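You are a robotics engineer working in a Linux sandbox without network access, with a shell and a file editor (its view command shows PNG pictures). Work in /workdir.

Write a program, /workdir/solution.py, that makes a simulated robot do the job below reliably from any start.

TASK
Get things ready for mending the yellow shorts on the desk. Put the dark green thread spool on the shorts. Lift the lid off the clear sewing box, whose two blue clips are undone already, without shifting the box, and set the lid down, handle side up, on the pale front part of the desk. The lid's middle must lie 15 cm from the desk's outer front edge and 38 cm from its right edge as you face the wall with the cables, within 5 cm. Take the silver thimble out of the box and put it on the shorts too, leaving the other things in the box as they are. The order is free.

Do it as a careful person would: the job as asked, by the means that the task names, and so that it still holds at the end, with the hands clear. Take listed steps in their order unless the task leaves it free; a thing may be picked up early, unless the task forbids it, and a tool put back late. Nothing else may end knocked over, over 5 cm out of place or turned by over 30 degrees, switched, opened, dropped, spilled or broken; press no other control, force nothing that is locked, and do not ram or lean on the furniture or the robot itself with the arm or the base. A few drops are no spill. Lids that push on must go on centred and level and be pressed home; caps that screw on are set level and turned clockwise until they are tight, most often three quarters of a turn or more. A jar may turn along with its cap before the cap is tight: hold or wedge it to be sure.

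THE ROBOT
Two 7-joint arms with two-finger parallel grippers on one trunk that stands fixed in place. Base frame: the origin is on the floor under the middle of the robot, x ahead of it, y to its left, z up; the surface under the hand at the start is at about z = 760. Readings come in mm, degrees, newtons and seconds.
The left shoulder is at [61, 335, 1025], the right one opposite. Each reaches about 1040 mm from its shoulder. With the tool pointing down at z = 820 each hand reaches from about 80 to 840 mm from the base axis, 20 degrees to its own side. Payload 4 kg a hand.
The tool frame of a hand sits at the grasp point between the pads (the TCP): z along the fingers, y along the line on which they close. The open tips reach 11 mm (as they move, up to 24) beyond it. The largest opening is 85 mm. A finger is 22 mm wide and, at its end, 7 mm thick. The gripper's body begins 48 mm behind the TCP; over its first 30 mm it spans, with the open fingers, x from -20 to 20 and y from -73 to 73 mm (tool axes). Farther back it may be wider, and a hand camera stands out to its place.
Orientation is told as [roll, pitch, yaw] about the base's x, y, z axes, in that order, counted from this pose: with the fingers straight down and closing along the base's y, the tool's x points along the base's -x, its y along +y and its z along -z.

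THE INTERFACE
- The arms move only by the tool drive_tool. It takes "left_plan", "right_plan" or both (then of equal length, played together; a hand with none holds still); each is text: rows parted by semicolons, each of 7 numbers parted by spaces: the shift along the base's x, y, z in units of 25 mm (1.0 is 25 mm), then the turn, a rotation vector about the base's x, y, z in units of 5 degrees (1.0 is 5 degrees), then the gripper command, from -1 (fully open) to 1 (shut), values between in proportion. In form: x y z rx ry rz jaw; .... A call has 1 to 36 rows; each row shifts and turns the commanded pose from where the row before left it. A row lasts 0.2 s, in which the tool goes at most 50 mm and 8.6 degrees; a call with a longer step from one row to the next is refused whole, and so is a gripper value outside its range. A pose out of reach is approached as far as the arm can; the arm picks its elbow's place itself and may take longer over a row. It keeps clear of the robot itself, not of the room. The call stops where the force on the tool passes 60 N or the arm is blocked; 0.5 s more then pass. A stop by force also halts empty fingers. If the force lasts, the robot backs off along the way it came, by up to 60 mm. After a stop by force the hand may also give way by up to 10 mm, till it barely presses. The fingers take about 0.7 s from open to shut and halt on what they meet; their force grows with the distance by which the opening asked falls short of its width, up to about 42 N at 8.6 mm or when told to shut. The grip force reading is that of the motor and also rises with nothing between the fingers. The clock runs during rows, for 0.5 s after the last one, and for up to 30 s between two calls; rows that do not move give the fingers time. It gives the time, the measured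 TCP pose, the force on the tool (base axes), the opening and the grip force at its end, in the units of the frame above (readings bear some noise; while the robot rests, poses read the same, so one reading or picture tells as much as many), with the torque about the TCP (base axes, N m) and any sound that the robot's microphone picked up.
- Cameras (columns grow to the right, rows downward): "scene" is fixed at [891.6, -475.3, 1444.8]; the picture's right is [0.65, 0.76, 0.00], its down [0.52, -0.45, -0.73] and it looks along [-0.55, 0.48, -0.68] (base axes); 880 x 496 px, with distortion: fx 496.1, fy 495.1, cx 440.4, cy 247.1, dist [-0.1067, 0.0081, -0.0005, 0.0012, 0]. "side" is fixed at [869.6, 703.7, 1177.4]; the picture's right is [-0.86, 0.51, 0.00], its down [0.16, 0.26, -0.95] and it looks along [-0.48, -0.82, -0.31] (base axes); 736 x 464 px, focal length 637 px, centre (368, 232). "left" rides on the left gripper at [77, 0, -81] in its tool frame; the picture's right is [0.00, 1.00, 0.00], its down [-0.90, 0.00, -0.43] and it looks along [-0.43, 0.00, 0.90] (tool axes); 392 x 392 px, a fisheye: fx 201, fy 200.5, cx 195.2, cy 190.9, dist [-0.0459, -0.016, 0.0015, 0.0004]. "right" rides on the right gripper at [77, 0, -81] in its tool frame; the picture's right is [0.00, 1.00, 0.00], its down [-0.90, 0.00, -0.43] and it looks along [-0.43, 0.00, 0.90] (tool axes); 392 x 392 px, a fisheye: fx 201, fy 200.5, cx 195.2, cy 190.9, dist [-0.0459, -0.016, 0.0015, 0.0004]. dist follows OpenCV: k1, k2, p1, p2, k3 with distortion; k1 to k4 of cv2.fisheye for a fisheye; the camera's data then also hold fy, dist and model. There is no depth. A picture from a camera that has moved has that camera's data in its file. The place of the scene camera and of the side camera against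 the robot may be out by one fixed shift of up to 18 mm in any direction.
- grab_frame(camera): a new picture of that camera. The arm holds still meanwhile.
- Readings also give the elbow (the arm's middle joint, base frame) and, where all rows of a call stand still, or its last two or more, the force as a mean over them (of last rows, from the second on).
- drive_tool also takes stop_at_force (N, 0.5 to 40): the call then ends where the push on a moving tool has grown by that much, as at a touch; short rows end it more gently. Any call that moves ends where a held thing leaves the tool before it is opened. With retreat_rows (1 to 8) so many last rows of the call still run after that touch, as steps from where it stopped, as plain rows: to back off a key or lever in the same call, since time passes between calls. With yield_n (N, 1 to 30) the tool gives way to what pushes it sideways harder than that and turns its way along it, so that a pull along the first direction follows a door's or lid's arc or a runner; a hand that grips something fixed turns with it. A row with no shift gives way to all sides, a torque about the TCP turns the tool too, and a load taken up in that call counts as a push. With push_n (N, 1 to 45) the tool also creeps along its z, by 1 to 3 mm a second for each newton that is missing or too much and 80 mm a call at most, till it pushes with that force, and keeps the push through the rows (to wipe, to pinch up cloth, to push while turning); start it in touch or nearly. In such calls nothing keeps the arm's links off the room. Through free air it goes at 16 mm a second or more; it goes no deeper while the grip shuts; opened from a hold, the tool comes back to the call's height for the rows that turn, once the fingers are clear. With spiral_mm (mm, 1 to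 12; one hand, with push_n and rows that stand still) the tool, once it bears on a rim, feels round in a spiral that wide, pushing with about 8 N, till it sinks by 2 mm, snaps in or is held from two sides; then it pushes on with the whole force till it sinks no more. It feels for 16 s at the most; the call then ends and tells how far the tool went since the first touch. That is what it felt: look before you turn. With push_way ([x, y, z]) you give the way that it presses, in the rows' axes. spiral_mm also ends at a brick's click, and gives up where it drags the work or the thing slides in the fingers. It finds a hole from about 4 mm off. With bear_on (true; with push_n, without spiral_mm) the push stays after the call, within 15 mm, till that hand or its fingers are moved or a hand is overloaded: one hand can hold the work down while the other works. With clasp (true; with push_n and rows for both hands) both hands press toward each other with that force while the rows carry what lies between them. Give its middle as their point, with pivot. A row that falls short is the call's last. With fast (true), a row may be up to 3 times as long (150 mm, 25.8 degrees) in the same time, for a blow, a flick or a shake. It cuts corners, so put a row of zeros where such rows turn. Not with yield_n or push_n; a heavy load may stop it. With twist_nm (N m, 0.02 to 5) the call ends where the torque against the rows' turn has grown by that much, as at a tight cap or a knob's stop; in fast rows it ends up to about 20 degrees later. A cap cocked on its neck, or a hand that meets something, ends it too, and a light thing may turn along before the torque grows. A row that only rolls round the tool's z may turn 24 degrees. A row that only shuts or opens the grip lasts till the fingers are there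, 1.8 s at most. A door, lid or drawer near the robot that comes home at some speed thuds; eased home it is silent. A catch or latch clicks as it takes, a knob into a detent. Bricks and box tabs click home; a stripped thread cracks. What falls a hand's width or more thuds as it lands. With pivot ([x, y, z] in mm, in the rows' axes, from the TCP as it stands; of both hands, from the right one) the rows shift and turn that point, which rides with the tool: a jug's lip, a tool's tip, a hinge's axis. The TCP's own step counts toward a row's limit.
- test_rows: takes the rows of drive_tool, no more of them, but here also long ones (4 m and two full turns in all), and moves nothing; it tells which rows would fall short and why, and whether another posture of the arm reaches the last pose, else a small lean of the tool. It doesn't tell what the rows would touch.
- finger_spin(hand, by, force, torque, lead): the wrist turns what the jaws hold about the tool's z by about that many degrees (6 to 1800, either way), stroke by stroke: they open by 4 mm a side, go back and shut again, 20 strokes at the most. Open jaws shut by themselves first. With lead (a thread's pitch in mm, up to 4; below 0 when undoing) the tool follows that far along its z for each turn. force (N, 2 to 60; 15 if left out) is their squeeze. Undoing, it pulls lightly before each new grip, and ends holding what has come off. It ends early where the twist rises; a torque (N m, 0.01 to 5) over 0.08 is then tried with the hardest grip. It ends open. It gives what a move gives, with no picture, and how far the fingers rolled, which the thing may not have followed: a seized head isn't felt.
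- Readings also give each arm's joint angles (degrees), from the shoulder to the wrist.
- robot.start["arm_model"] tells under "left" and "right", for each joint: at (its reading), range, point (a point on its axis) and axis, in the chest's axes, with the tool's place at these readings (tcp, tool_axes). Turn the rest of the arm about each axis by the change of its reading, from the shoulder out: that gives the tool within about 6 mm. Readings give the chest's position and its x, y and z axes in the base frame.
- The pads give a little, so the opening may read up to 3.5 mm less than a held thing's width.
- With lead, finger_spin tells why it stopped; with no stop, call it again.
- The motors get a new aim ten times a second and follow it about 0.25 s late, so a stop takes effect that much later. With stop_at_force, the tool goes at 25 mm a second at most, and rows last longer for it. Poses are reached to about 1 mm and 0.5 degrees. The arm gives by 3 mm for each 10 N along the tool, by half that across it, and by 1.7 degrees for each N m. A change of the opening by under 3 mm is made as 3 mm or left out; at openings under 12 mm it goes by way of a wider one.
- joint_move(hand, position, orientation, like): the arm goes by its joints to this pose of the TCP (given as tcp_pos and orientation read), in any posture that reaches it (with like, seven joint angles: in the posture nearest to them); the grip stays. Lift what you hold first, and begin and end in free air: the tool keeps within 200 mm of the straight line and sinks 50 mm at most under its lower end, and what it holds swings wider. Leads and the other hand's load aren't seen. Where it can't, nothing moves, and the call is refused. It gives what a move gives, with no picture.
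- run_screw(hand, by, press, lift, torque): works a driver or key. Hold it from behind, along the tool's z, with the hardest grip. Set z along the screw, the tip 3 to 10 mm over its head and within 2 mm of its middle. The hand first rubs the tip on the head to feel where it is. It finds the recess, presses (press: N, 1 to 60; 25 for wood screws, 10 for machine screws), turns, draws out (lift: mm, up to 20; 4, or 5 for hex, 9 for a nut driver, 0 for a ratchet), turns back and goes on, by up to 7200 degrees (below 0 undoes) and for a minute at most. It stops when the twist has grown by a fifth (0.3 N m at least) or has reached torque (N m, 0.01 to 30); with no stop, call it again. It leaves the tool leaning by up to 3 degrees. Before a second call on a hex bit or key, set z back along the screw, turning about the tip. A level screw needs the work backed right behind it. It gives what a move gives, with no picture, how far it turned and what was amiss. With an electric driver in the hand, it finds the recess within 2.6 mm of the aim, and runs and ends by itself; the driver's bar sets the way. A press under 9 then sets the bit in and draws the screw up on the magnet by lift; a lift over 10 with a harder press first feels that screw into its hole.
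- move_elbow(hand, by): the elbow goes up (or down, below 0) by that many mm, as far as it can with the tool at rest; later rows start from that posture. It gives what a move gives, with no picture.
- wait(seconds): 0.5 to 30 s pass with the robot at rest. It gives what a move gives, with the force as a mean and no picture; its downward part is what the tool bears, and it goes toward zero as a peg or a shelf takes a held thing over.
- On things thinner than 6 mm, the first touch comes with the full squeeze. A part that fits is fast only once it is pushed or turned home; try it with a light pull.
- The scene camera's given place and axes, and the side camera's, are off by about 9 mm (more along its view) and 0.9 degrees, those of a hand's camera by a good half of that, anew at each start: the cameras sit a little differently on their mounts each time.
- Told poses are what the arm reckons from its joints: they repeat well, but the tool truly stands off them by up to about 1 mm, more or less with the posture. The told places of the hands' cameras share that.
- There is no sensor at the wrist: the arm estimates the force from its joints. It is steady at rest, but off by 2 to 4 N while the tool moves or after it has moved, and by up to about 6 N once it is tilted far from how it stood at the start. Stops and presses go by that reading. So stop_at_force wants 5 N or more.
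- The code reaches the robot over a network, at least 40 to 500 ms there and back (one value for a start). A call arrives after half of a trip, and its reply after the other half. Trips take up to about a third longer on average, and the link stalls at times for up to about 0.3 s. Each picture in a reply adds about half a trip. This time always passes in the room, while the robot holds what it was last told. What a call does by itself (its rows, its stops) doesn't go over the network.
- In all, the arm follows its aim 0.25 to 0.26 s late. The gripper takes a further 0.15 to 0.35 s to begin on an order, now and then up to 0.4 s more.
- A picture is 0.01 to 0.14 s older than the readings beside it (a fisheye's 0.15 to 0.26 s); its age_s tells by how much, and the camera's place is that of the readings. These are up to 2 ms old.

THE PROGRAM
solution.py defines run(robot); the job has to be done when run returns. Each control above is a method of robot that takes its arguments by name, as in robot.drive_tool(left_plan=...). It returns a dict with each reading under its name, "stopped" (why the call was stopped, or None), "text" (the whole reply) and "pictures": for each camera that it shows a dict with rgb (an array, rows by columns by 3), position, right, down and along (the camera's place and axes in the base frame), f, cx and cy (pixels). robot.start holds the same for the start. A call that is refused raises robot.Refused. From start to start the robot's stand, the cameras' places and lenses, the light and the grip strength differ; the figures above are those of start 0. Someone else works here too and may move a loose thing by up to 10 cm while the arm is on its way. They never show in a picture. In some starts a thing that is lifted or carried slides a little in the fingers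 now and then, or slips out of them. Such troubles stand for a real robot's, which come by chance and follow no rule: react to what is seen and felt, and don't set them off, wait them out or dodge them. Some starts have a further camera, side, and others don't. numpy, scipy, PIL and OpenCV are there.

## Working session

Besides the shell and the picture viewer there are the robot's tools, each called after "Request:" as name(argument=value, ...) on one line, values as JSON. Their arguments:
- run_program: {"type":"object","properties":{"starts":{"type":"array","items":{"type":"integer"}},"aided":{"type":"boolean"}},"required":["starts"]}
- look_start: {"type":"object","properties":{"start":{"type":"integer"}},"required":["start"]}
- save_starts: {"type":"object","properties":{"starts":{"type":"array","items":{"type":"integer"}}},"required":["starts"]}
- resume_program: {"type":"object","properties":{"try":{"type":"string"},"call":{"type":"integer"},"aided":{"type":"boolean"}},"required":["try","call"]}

Start 0 reads:
time: 0.0
left_tcp_pos: [435.2, 147.9, 1117.5]
left_orientation: [0.0, 0.0, -0.1]
left_wrist_force: [0.0, 0.0, 0.0]
left_moment: [0.0, 0.0, 0.0]
left_width: 85.3
left_grasp_force: 0.0
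left_joint angles: [6.4, 16.2, -27.1, 76.2, 7.3, 89.3, 147.4]
left_elbow: [173.9, 323.0, 1429.9]
right_tcp_pos: [403.1, -221.8, 1091.2]
right_orientation: [0.0, -0.1, -0.1]
right_wrist_force: [0.0, 0.0, 0.0]
right_moment: [0.0, 0.0, 0.0]
right_width: 85.3
right_grasp_force: 0.1
right_joint angles: [-37.7, 19.4, -75.0, 89.7, 18.8, 85.3, 142.0]
right_elbow: [158.8, -420.0, 1424.1]
chest position: [0.1, 0.1, 1024.7]
chest axes: [[1.0, -0.0002, 0.0], [0.0002, 1.0, 0.0], [0.0, 0.0, 1.0]]
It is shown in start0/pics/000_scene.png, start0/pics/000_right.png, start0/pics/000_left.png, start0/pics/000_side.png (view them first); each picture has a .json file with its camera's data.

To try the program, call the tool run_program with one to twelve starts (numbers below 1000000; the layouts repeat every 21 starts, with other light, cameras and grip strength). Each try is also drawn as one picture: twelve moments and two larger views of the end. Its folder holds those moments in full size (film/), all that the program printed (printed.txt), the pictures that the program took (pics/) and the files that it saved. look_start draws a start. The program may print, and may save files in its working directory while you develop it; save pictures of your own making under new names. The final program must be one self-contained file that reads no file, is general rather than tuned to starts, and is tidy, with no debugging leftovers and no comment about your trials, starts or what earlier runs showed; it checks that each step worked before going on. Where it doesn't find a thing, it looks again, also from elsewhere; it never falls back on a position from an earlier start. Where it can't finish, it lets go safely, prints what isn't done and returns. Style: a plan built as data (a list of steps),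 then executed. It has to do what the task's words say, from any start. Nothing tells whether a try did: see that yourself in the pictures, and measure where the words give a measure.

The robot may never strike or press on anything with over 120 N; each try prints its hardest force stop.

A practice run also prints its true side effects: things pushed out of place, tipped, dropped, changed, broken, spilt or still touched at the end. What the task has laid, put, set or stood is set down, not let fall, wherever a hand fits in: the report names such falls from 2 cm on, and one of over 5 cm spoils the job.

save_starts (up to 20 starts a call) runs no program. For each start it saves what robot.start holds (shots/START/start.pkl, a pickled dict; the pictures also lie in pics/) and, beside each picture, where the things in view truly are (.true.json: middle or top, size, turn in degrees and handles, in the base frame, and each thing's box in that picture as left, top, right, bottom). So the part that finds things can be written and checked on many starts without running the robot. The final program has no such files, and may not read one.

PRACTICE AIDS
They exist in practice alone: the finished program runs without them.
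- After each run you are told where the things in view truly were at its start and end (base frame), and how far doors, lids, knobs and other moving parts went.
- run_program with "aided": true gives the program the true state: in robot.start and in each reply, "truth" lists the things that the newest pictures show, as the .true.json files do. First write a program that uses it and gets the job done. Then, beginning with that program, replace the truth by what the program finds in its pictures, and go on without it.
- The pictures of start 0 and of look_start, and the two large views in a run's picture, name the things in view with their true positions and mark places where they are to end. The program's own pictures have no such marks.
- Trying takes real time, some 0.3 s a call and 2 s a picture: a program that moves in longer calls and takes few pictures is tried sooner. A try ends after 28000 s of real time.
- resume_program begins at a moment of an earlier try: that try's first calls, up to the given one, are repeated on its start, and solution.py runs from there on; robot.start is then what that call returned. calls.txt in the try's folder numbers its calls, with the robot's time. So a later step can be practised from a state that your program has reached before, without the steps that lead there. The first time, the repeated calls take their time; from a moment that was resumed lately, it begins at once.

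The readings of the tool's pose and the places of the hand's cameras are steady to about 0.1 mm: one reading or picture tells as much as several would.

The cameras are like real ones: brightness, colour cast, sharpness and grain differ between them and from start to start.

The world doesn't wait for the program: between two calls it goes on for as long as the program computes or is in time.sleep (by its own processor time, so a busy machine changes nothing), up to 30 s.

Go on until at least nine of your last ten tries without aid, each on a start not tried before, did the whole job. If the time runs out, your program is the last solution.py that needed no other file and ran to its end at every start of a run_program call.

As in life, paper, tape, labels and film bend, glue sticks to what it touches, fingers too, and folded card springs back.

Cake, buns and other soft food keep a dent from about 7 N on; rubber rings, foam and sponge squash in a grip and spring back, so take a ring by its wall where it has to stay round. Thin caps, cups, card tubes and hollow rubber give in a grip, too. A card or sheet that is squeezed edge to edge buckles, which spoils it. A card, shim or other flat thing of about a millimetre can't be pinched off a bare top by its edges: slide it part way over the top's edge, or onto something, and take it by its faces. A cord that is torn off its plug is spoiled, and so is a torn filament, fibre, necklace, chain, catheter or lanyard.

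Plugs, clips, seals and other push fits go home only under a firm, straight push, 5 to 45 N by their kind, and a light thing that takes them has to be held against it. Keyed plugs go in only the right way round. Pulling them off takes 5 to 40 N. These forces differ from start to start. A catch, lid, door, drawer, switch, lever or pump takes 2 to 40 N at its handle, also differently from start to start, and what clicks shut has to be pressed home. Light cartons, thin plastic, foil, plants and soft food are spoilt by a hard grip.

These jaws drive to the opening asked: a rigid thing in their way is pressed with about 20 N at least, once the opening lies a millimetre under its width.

```bash
cd /workdir; ls -laR . | head -50; cat start0/pics/*.json | head -200; nproc; free -g; python3 -c "import cv2, numpy, scipy; print(cv2.__version__, numpy.__version__, scipy.__version__)"; pip list 2>/dev/null
```

```text
.:
total 16
drwxr-xr-x  4 agent agent 4096 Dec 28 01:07 .
drwxr-xr-x 22 root  root  4096 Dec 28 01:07 ..
drwxr-xr-x  2 agent agent 4096 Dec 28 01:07 pics
drwxr-xr-x  3 agent agent 4096 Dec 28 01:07 start0

./pics:
total 8
drwxr-xr-x 2 agent agent 4096 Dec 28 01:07 .
drwxr-xr-x 4 agent agent 4096 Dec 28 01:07 ..

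./start0:
total 12
drwxr-xr-x 3 agent agent 4096 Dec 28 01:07 .
drwxr-xr-x 4 agent agent 4096 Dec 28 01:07 ..
drwxr-xr-x 2 agent agent 4096 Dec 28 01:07 pics

./start0/pics:
total 1504
drwxr-xr-x 2 agent agent   4096 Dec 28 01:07 .
drwxr-xr-x 3 agent agent   4096 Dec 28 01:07 ..
-rw-r--r-- 1 agent agent    270 Jan  1  1970 000_left.json
-rw-r--r-- 1 agent agent 239142 Jan  1  1970 000_left.png
-rw-r--r-- 1 agent agent    270 Jan  1  1970 000_right.json
-rw-r--r-- 1 agent agent 237251 Jan  1  1970 000_right.png
-rw-r--r-- 1 agent agent    274 Jan  1  1970 000_scene.json
-rw-r--r-- 1 agent agent 554899 Jan  1  1970 000_scene.png
-rw-r--r-- 1 agent agent    196 Jan  1  1970 000_side.json
-rw-r--r-- 1 agent agent 478909 Jan  1  1970 000_side.png
{"position": [358.4, 148.3, 1198.7], "right": [0.0026, 1.0, 0.0004], "down": [0.9028, -0.0026, 0.4301], "along": [0.4301, -0.0008, -0.9028], "f": 201.0, "cx": 195.2, "cy": 190.9, "fy": 200.5, "dist": [-0.0459, -0.016, 0.0015, 0.0004], "model": "fisheye", "age_s": 0.241}{"position": [326.0, -221.6, 1172.9], "right": [0.002, 1.0, 0.0005], "down": [0.9022, -0.0021, 0.4312], "along": [0.4312, -0.0004, -0.9023], "f": 201.0, "cx": 195.2, "cy": 190.9, "fy": 200.5, "dist": [-0.0459, -0.016, 0.0015, 0.0004], "model": "fisheye", "age_s": 0.177}{"position": [891.6, -475.3, 1444.8], "right": [0.6546, 0.756, 0.0], "down": [0.5177, -0.4483, -0.7288], "along": [-0.5509, 0.4771, -0.6848], "f": 496.1, "cx": 440.4, "cy": 247.1, "fy": 495.1, "dist": [-0.1067, 0.0081, -0.0005, 0.0012, 0], "model": "radial", "age_s": 0.019}{"position": [869.6, 703.7, 1177.4], "right": [-0.8608, 0.5089, 0.0], "down": [0.1553, 0.2628, -0.9523], "along": [-0.4846, -0.8197, -0.3053], "f": 637.4, "cx": 368.0, "cy": 232.0, "age_s": 0.028}2
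               total        used        free      shared  buff/cache   available
Mem:               3           0           3           0           0           3
Swap:              0           0           0
4.12.0 2.3.5 1.16.1
```

View /workdir/start0/pics/000_scene.png

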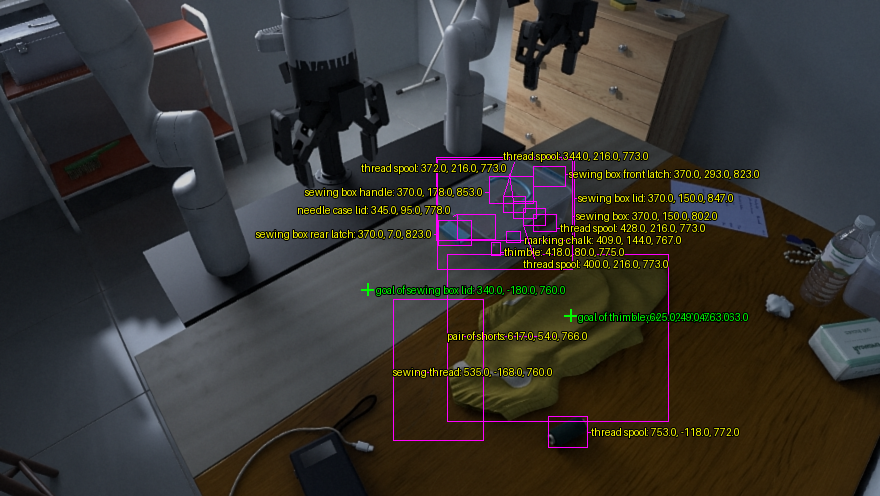

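View /workdir/start0/pics/000_right.png

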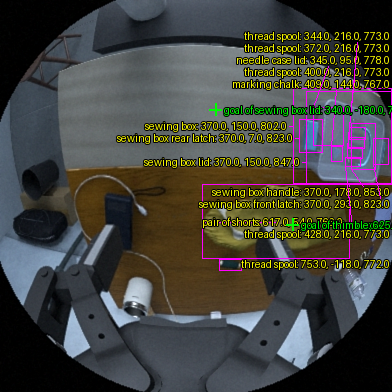

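View /workdir/start0/pics/000_left.png

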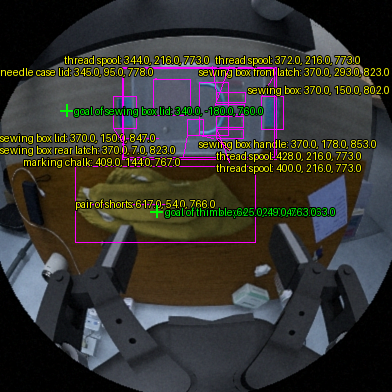

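View /workdir/start0/pics/000_side.png

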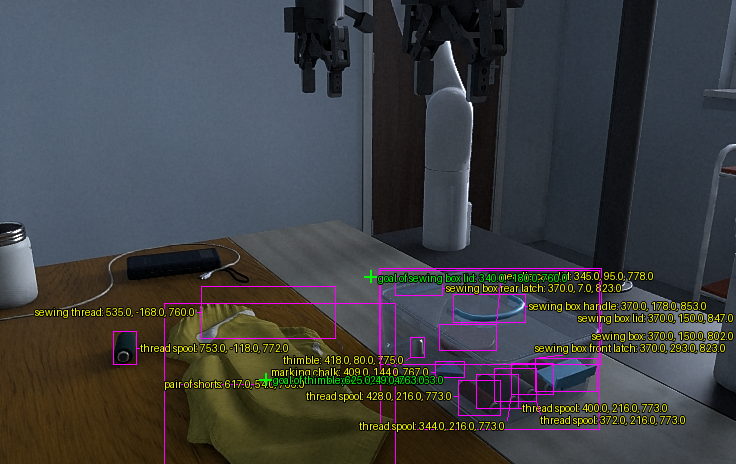

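Request:
save_starts(starts=[0,1,2,3,4,5,6,7,8,9,10,11,12,13,14,15,16,17,18,19])

```text
shots/0: start.pkl, pics/000_scene.true.json, pics/000_right.true.json, pics/000_left.true.json, pics/000_side.true.json
shots/1: start.pkl, pics/000_scene.true.json, pics/000_right.true.json, pics/000_left.true.json, pics/000_side.true.json
shots/2: start.pkl, pics/000_scene.true.json, pics/000_right.true.json, pics/000_left.true.json, pics/000_side.true.json
shots/3: start.pkl, pics/000_scene.true.json, pics/000_right.true.json, pics/000_left.true.json, pics/000_side.true.json
shots/4: start.pkl, pics/000_scene.true.json, pics/000_right.true.json, pics/000_left.true.json, pics/000_side.true.json
shots/5: start.pkl, pics/000_scene.true.json, pics/000_right.true.json, pics/000_left.true.json, pics/000_side.true.json
shots/6: start.pkl, pics/000_scene.true.json, pics/000_right.true.json, pics/000_left.true.json, pics/000_side.true.json
shots/7: start.pkl, pics/000_scene.true.json, pics/000_right.true.json, pics/000_left.true.json, pics/000_side.true.json
shots/8: start.pkl, pics/000_scene.true.json, pics/000_right.true.json, pics/000_left.true.json, pics/000_side.true.json
shots/9: start.pkl, pics/000_scene.true.json, pics/000_right.true.json, pics/000_left.true.json, pics/000_side.true.json
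shots/10: start.pkl, pics/000_scene.true.json, pics/000_right.true.json, pics/000_left.true.json, pics/000_side.true.json
shots/11: start.pkl, pics/000_scene.true.json, pics/000_right.true.json, pics/000_left.true.json, pics/000_side.true.json
shots/12: start.pkl, pics/000_scene.true.json, pics/000_right.true.json, pics/000_left.true.json, pics/000_side.true.json
shots/13: start.pkl, pics/000_scene.true.json, pics/000_right.true.json, pics/000_left.true.json, pics/000_side.true.json
shots/14: start.pkl, pics/000_scene.true.json, pics/000_right.true.json, pics/000_left.true.json, pics/000_side.true.json
shots/15: start.pkl, pics/000_scene.true.json, pics/000_right.true.json, pics/000_left.true.json, pics/000_side.true.json
shots/16: start.pkl, pics/000_scene.true.json, pics/000_right.true.json, pics/000_left.true.json, pics/000_side.true.json
shots/17: start.pkl, pics/000_scene.true.json, pics/000_right.true.json, pics/000_left.true.json, pics/000_side.true.json
shots/18: start.pkl, pics/000_scene.true.json, pics/000_right.true.json, pics/000_left.true.json, pics/000_side.true.json
shots/19: start.pkl, pics/000_scene.true.json, pics/000_right.true.json, pics/000_left.true.json, pics/000_side.true.json
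```

```bash
cd /workdir; ls -la shots/0 shots/0/pics; cat shots/0/pics/000_scene.true.json; echo; python3 -c "
import pickle
s=pickle.load(open('shots/0/start.pkl','rb'))
for k,v in s.items():
    if k=='pictures':
        for c,p in v.items():
            print(c,{a:(b if a!='rgb' else b.shape) for a,b in p.items()})
    else: print(k,repr(v))
"
```

```text
shots/0:
total 3200
drwxr-xr-x  3 agent agent    4096 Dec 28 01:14 .
drwxr-xr-x 22 agent agent    4096 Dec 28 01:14 ..
drwxr-xr-x  2 agent agent    4096 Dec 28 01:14 pics
-rw-r--r--  1 agent agent 3261240 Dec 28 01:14 start.pkl

shots/0/pics:
total 1504
drwxr-xr-x 2 agent agent   4096 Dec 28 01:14 .
drwxr-xr-x 3 agent agent   4096 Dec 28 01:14 ..
-rw-r--r-- 1 agent agent    270 Jan  1  1970 000_left.json
-rw-r--r-- 1 agent agent 232564 Jan  1  1970 000_left.png
-rw-r--r-- 1 agent agent   3013 Jan  1  1970 000_left.true.json
-rw-r--r-- 1 agent agent    270 Jan  1  1970 000_right.json
-rw-r--r-- 1 agent agent 226709 Jan  1  1970 000_right.png
-rw-r--r-- 1 agent agent   3048 Jan  1  1970 000_right.true.json
-rw-r--r-- 1 agent agent    274 Jan  1  1970 000_scene.json
-rw-r--r-- 1 agent agent 551809 Jan  1  1970 000_scene.png
-rw-r--r-- 1 agent agent   3108 Jan  1  1970 000_scene.true.json
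-rw-r--r-- 1 agent agent    196 Jan  1  1970 000_side.json
-rw-r--r-- 1 agent agent 481553 Jan  1  1970 000_side.png
-rw-r--r-- 1 agent agent   3108 Jan  1  1970 000_side.true.json
{"time_s": 0.0, "things": [{"name": "thread spool", "centre": [753.0, -118.0, 772.0], "size": [25.0, 25.0, 58.0], "yaw": -16.0, "tilt": 90, "foot_top_z": [758.0, 787.0], "box": [548, 416, 587, 447]}, {"name": "pair of shorts", "centre": [617.0, 54.0, 766.0], "corners": [[664.0, 305.0, 763.0], [600.0, 255.0, 766.0], [555.0, -171.0, 762.0], [682.0, -164.0, 761.0]], "top_z": 782.0, "own_corners": [[539.0, 187.0, 761.0], [525.0, 191.0, 761.0], [555.0, -171.0, 762.0], [505.0, -48.0, 762.0]], "lies_open": 0.56, "box": [447, 254, 668, 421]}, {"name": "sewing box lid", "centre": [370.0, 150.0, 847.0], "size": [174.0, 243.0, 20.0], "yaw": 0.0, "tilt": 0, "foot_top_z": [837.0, 857.0], "box": [436, 157, 574, 240]}, {"name": "desk top", "top": [648.0, 74.0, 760.0], "size": [1244.0, 885.0], "yaw": -90.0}, {"name": "thimble", "centre": [418.0, 80.0, 775.0], "size": [19.0, 18.0, 22.0], "yaw": 0.0, "tilt": 0, "foot_top_z": [764.0, 786.0], "box": [491, 242, 500, 255]}, {"name": "sewing box handle", "centre": [370.0, 178.0, 853.0], "handles": [[370.0, 188.0, 853.0]], "moves": "turns", "axis": [1.0, 0.0, 0.0], "pivot": [370.0, 150.0, 853.0], "now": -0.0, "shut_open": [0.0, 180.0], "box": [489, 176, 533, 203]}, {"name": "sewing box rear latch", "centre": [370.0, 7.0, 823.0], "handles": [[370.0, 0.0, 816.0]], "moves": "turns", "axis": [1.0, 0.0, 0.0], "pivot": [370.0, 25.0, 825.0], "now": 100.0, "shut_open": [0.0, 100.0], "box": [438, 220, 471, 245]}, {"name": "sewing box front latch", "centre": [370.0, 293.0, 823.0], "handles": [[370.0, 300.0, 816.0]], "moves": "turns", "axis": [-1.0, 0.0, 0.0], "pivot": [370.0,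 274.0, 825.0], "now": 100.0, "shut_open": [0.0, 100.0], "box": [533, 166, 565, 186]}, {"name": "sewing box", "centre": [370.0, 150.0, 802.0], "size": [170.0, 240.0, 85.0], "yaw": 0.0, "tilt": 0, "foot_top_z": [760.0, 845.0], "box": [437, 159, 572, 269]}, {"name": "thread spool", "centre": [428.0, 216.0, 773.0], "size": [19.0, 19.0, 58.0], "yaw": 0.0, "tilt": 90, "foot_top_z": [763.0, 784.0], "box": [533, 214, 556, 231]}, {"name": "marking chalk", "centre": [409.0, 144.0, 767.0], "size": [37.0, 33.0, 6.0], "yaw": 20.0, "tilt": 0, "foot_top_z": [764.0, 770.0], "box": [506, 231, 520, 242]}, {"name": "thread spool", "centre": [400.0, 216.0, 773.0], "size": [19.0, 19.0, 58.0], "yaw": 0.0, "tilt": 90, "foot_top_z": [763.0, 784.0], "box": [523, 208, 545, 225]}, {"name": "needle case lid", "centre": [345.0, 95.0, 778.0], "size": [76.0, 76.0, 3.0], "yaw": 0.0, "tilt": 0, "foot_top_z": [776.0, 779.0], "box": [457, 214, 495, 239]}, {"name": "thread spool", "centre": [372.0, 216.0, 773.0], "size": [19.0, 19.0, 58.0], "yaw": 0.0, "tilt": 90, "foot_top_z": [763.0, 784.0], "box": [513, 201, 536, 218]}, {"name": "sewing thread", "centre": [535.0, -168.0, 760.0], "corners": [[593.0, -309.0, 760.0], [487.0, -24.0, 760.0], [487.0, -24.0, 760.0], [593.0, -309.0, 760.0]], "top_z": 760.0, "box": [393, 299, 483, 440]}, {"name": "thread spool", "centre": [344.0, 216.0, 773.0], "size": [19.0, 19.0, 58.0], "yaw": 0.0, "tilt": 90, "foot_top_z": [763.0, 784.0], "box": [503, 196, 525, 212]}]}
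stopped None
text 'time: 0.0\nleft_tcp_pos: [435.2, 147.9, 1117.5]\nleft_orientation: [0.0, 0.0, -0.1]\nleft_wrist_force: [0.0, 0.0, 0.0]\nleft_moment: [0.0, 0.0, 0.0]\nleft_width: 85.3\nleft_grasp_force: 0.0\nleft_joint angles: [6.4, 16.2, -27.1, 76.2, 7.3, 89.3, 147.4]\nleft_elbow: [173.9, 323.0, 1429.9]\nright_tcp_pos: [403.1, -221.8, 1091.2]\nright_orientation: [0.0, -0.1, -0.1]\nright_wrist_force: [0.0, 0.0, 0.0]\nright_moment: [0.0, 0.0, 0.0]\nright_width: 85.3\nright_grasp_force: 0.1\nright_joint angles: [-37.7, 19.4, -75.0, 89.7, 18.8, 85.3, 142.0]\nright_elbow: [158.8, -420.0, 1424.1]\nchest position: [0.1, 0.1, 1024.7]\nchest axes: [[1.0, -0.0002, 0.0], [0.0002, 1.0, 0.0], [0.0, 0.0, 1.0]]'
time 0.0
left_tcp_pos [435.2, 147.9, 1117.5]
left_orientation [0.0, 0.0, -0.1]
left_wrist_force [0.0, 0.0, 0.0]
left_moment [0.0, 0.0, 0.0]
left_width 85.3
left_grasp_force 0.0
left_joint angles [6.4, 16.2, -27.1, 76.2, 7.3, 89.3, 147.4]
left_elbow [173.9, 323.0, 1429.9]
right_tcp_pos [403.1, -221.8, 1091.2]
right_orientation [0.0, -0.1, -0.1]
right_wrist_force [0.0, 0.0, 0.0]
right_moment [0.0, 0.0, 0.0]
right_width 85.3
right_grasp_force 0.1
right_joint angles [-37.7, 19.4, -75.0, 89.7, 18.8, 85.3, 142.0]
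right_elbow [158.8, -420.0, 1424.1]
chest position [0.1, 0.1, 1024.7]
chest axes [[1.0, -0.0002, 0.0], [0.0002, 1.0, 0.0], [0.0, 0.0, 1.0]]
scene {'position': array([ 891.6, -475.3, 1444.8]), 'right': array([0.6546, 0.756 , 0.    ]), 'down': array([ 0.5177, -0.4483, -0.7288]), 'along': array([-0.5509,  0.4771, -0.6848]), 'f': 496.1, 'cx': 440.4, 'cy': 247.1, 'fy': 495.1, 'dist': array([-0.1067,  0.0081, -0.0005,  0.0012,  0.    ]), 'model': 'radial', 'age_s': 0.019, 'rgb': (496, 880, 3)}
right {'position': array([ 326. , -221.6, 1172.9]), 'right': array([2.e-03, 1.e+00, 5.e-04]), 'down': array([ 0.9022, -0.0021,  0.4312]), 'along': array([ 4.312e-01, -4.000e-04, -9.023e-01]), 'f': 201.0, 'cx': 195.2, 'cy': 190.9, 'fy': 200.5, 'dist': array([-0.0459, -0.016 ,  0.0015,  0.0004]), 'model': 'fisheye', 'age_s': 0.177, 'rgb': (392, 392, 3)}
left {'position': array([ 358.4,  148.3, 1198.7]), 'right': array([2.6e-03, 1.0e+00, 4.0e-04]), 'down': array([ 0.9028, -0.0026,  0.4301]), 'along': array([ 4.301e-01, -8.000e-04, -9.028e-01]), 'f': 201.0, 'cx': 195.2, 'cy': 190.9, 'fy': 200.5, 'dist': array([-0.0459, -0.016 ,  0.0015,  0.0004]), 'model': 'fisheye', 'age_s': 0.241, 'rgb': (392, 392, 3)}
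side {'position': array([ 869.6,  703.7, 1177.4]), 'right': array([-0.8608,  0.5089,  0.    ]), 'down': array([ 0.1553,  0.2628, -0.9523]), 'along': array([-0.4846, -0.8197, -0.3053]), 'f': 637.4, 'cx': 368.0, 'cy': 232.0, 'age_s': 0.028, 'rgb': (464, 736, 3)}
arm_model {'left': {'at': [6.44, 16.15, -27.06, 76.2, 7.3, 89.33, 147.42], 'range': [[-175.0, 175.0], [-126.0, 126.0], [-175.0, 175.0], [2.0, 145.0], [-175.0, 175.0], [-117.0, 117.0], [-175.0, 175.0]], 'point': [[60.0, 330.0, -128.4], [60.6, 335.3, 0.0], [119.5, 335.1, 202.1], [174.2, 323.2, 405.0], [346.3, 205.4, 403.4], [435.4, 148.1, 402.2], [435.3, 148.0, 234.7]], 'axis': [[0.0, 0.0, -1.0], [0.1122, 0.9937, 0.0], [0.2765, -0.0312, 0.9605], [0.5342, 0.8359, -0.1266], [0.8418, -0.5397, -0.0115], [0.5397, 0.8418, 0.0004], [0.0004, 0.0002, -1.0]], 'slides': [False, False, False, False, False, False, False], 'tcp': [435.4, 148.0, 92.6], 'tool_axes': [[-1.0, 0.0014, -0.0004], [0.0014, 1.0, 0.0002], [0.0004, 0.0002, -1.0]]}, 'right': {'at': [-37.72, 19.35, -75.01, 89.69, 18.76, 85.3, 141.96], 'range': [[-175.0, 175.0], [-126.0, 126.0], [-175.0, 175.0], [2.0, 145.0], [-175.0, 175.0], [-117.0, 117.0], [-175.0, 175.0]], 'point': [[60.0, -330.0, -128.4], [56.7, -334.3, 0.0], [108.0, -382.0, 198.5], [159.5, -419.8, 399.0], [319.6, -287.0, 384.3], [402.7, -221.8, 375.8], [402.9, -221.6, 208.3]], 'axis': [[0.0, 0.0, 1.0], [0.6119, 0.791, 0.0], [-0.2621, 0.2028, -0.9435], [-0.5627, 0.7622, 0.3201], [-0.7854, -0.6137, 0.0805], [-0.6157, 0.788, -0.0004], [-0.0013, -0.0005, 1.0]], 'slides': [False, False, False, False, False, False, False], 'tcp': [403.0, -221.5, 66.3], 'tool_axes': [[-1.0, 0.0007, -0.0013], [0.0007, 1.0, 0.0005], [0.0013, 0.0005, -1.0]]}}
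```

Request:
save_starts(starts=[20,21,22,23,24,25,26,27,28,29,30,31,32,33,34,35,36,37,38,39])

```text
shots/20: start.pkl, pics/000_scene.true.json, pics/000_right.true.json, pics/000_left.true.json, pics/000_side.true.json
shots/21: start.pkl, pics/000_scene.true.json, pics/000_right.true.json, pics/000_left.true.json, pics/000_side.true.json
shots/22: start.pkl, pics/000_scene.true.json, pics/000_right.true.json, pics/000_left.true.json, pics/000_side.true.json
shots/23: start.pkl, pics/000_scene.true.json, pics/000_right.true.json, pics/000_left.true.json, pics/000_side.true.json
shots/24: start.pkl, pics/000_scene.true.json, pics/000_right.true.json, pics/000_left.true.json, pics/000_side.true.json
shots/25: start.pkl, pics/000_scene.true.json, pics/000_right.true.json, pics/000_left.true.json, pics/000_side.true.json
shots/26: start.pkl, pics/000_scene.true.json, pics/000_right.true.json, pics/000_left.true.json, pics/000_side.true.json
shots/27: start.pkl, pics/000_scene.true.json, pics/000_right.true.json, pics/000_left.true.json, pics/000_side.true.json
shots/28: start.pkl, pics/000_scene.true.json, pics/000_right.true.json, pics/000_left.true.json, pics/000_side.true.json
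shots/29: start.pkl, pics/000_scene.true.json, pics/000_right.true.json, pics/000_left.true.json, pics/000_side.true.json
shots/30: start.pkl, pics/000_scene.true.json, pics/000_right.true.json, pics/000_left.true.json, pics/000_side.true.json
shots/31: start.pkl, pics/000_scene.true.json, pics/000_right.true.json, pics/000_left.true.json, pics/000_side.true.json
shots/32: start.pkl, pics/000_scene.true.json, pics/000_right.true.json, pics/000_left.true.json, pics/000_side.true.json
shots/33: start.pkl, pics/000_scene.true.json, pics/000_right.true.json, pics/000_left.true.json, pics/000_side.true.json
shots/34: start.pkl, pics/000_scene.true.json, pics/000_right.true.json, pics/000_left.true.json, pics/000_side.true.json
shots/35: start.pkl, pics/000_scene.true.json, pics/000_right.true.json, pics/000_left.true.json, pics/000_side.true.json
shots/36: start.pkl, pics/000_scene.true.json, pics/000_right.true.json, pics/000_left.true.json, pics/000_side.true.json
shots/37: start.pkl, pics/000_scene.true.json, pics/000_right.true.json, pics/000_left.true.json, pics/000_side.true.json
shots/38: start.pkl, pics/000_scene.true.json, pics/000_right.true.json, pics/000_left.true.json, pics/000_side.true.json
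shots/39: start.pkl, pics/000_scene.true.json, pics/000_right.true.json, pics/000_left.true.json, pics/000_side.true.json
```

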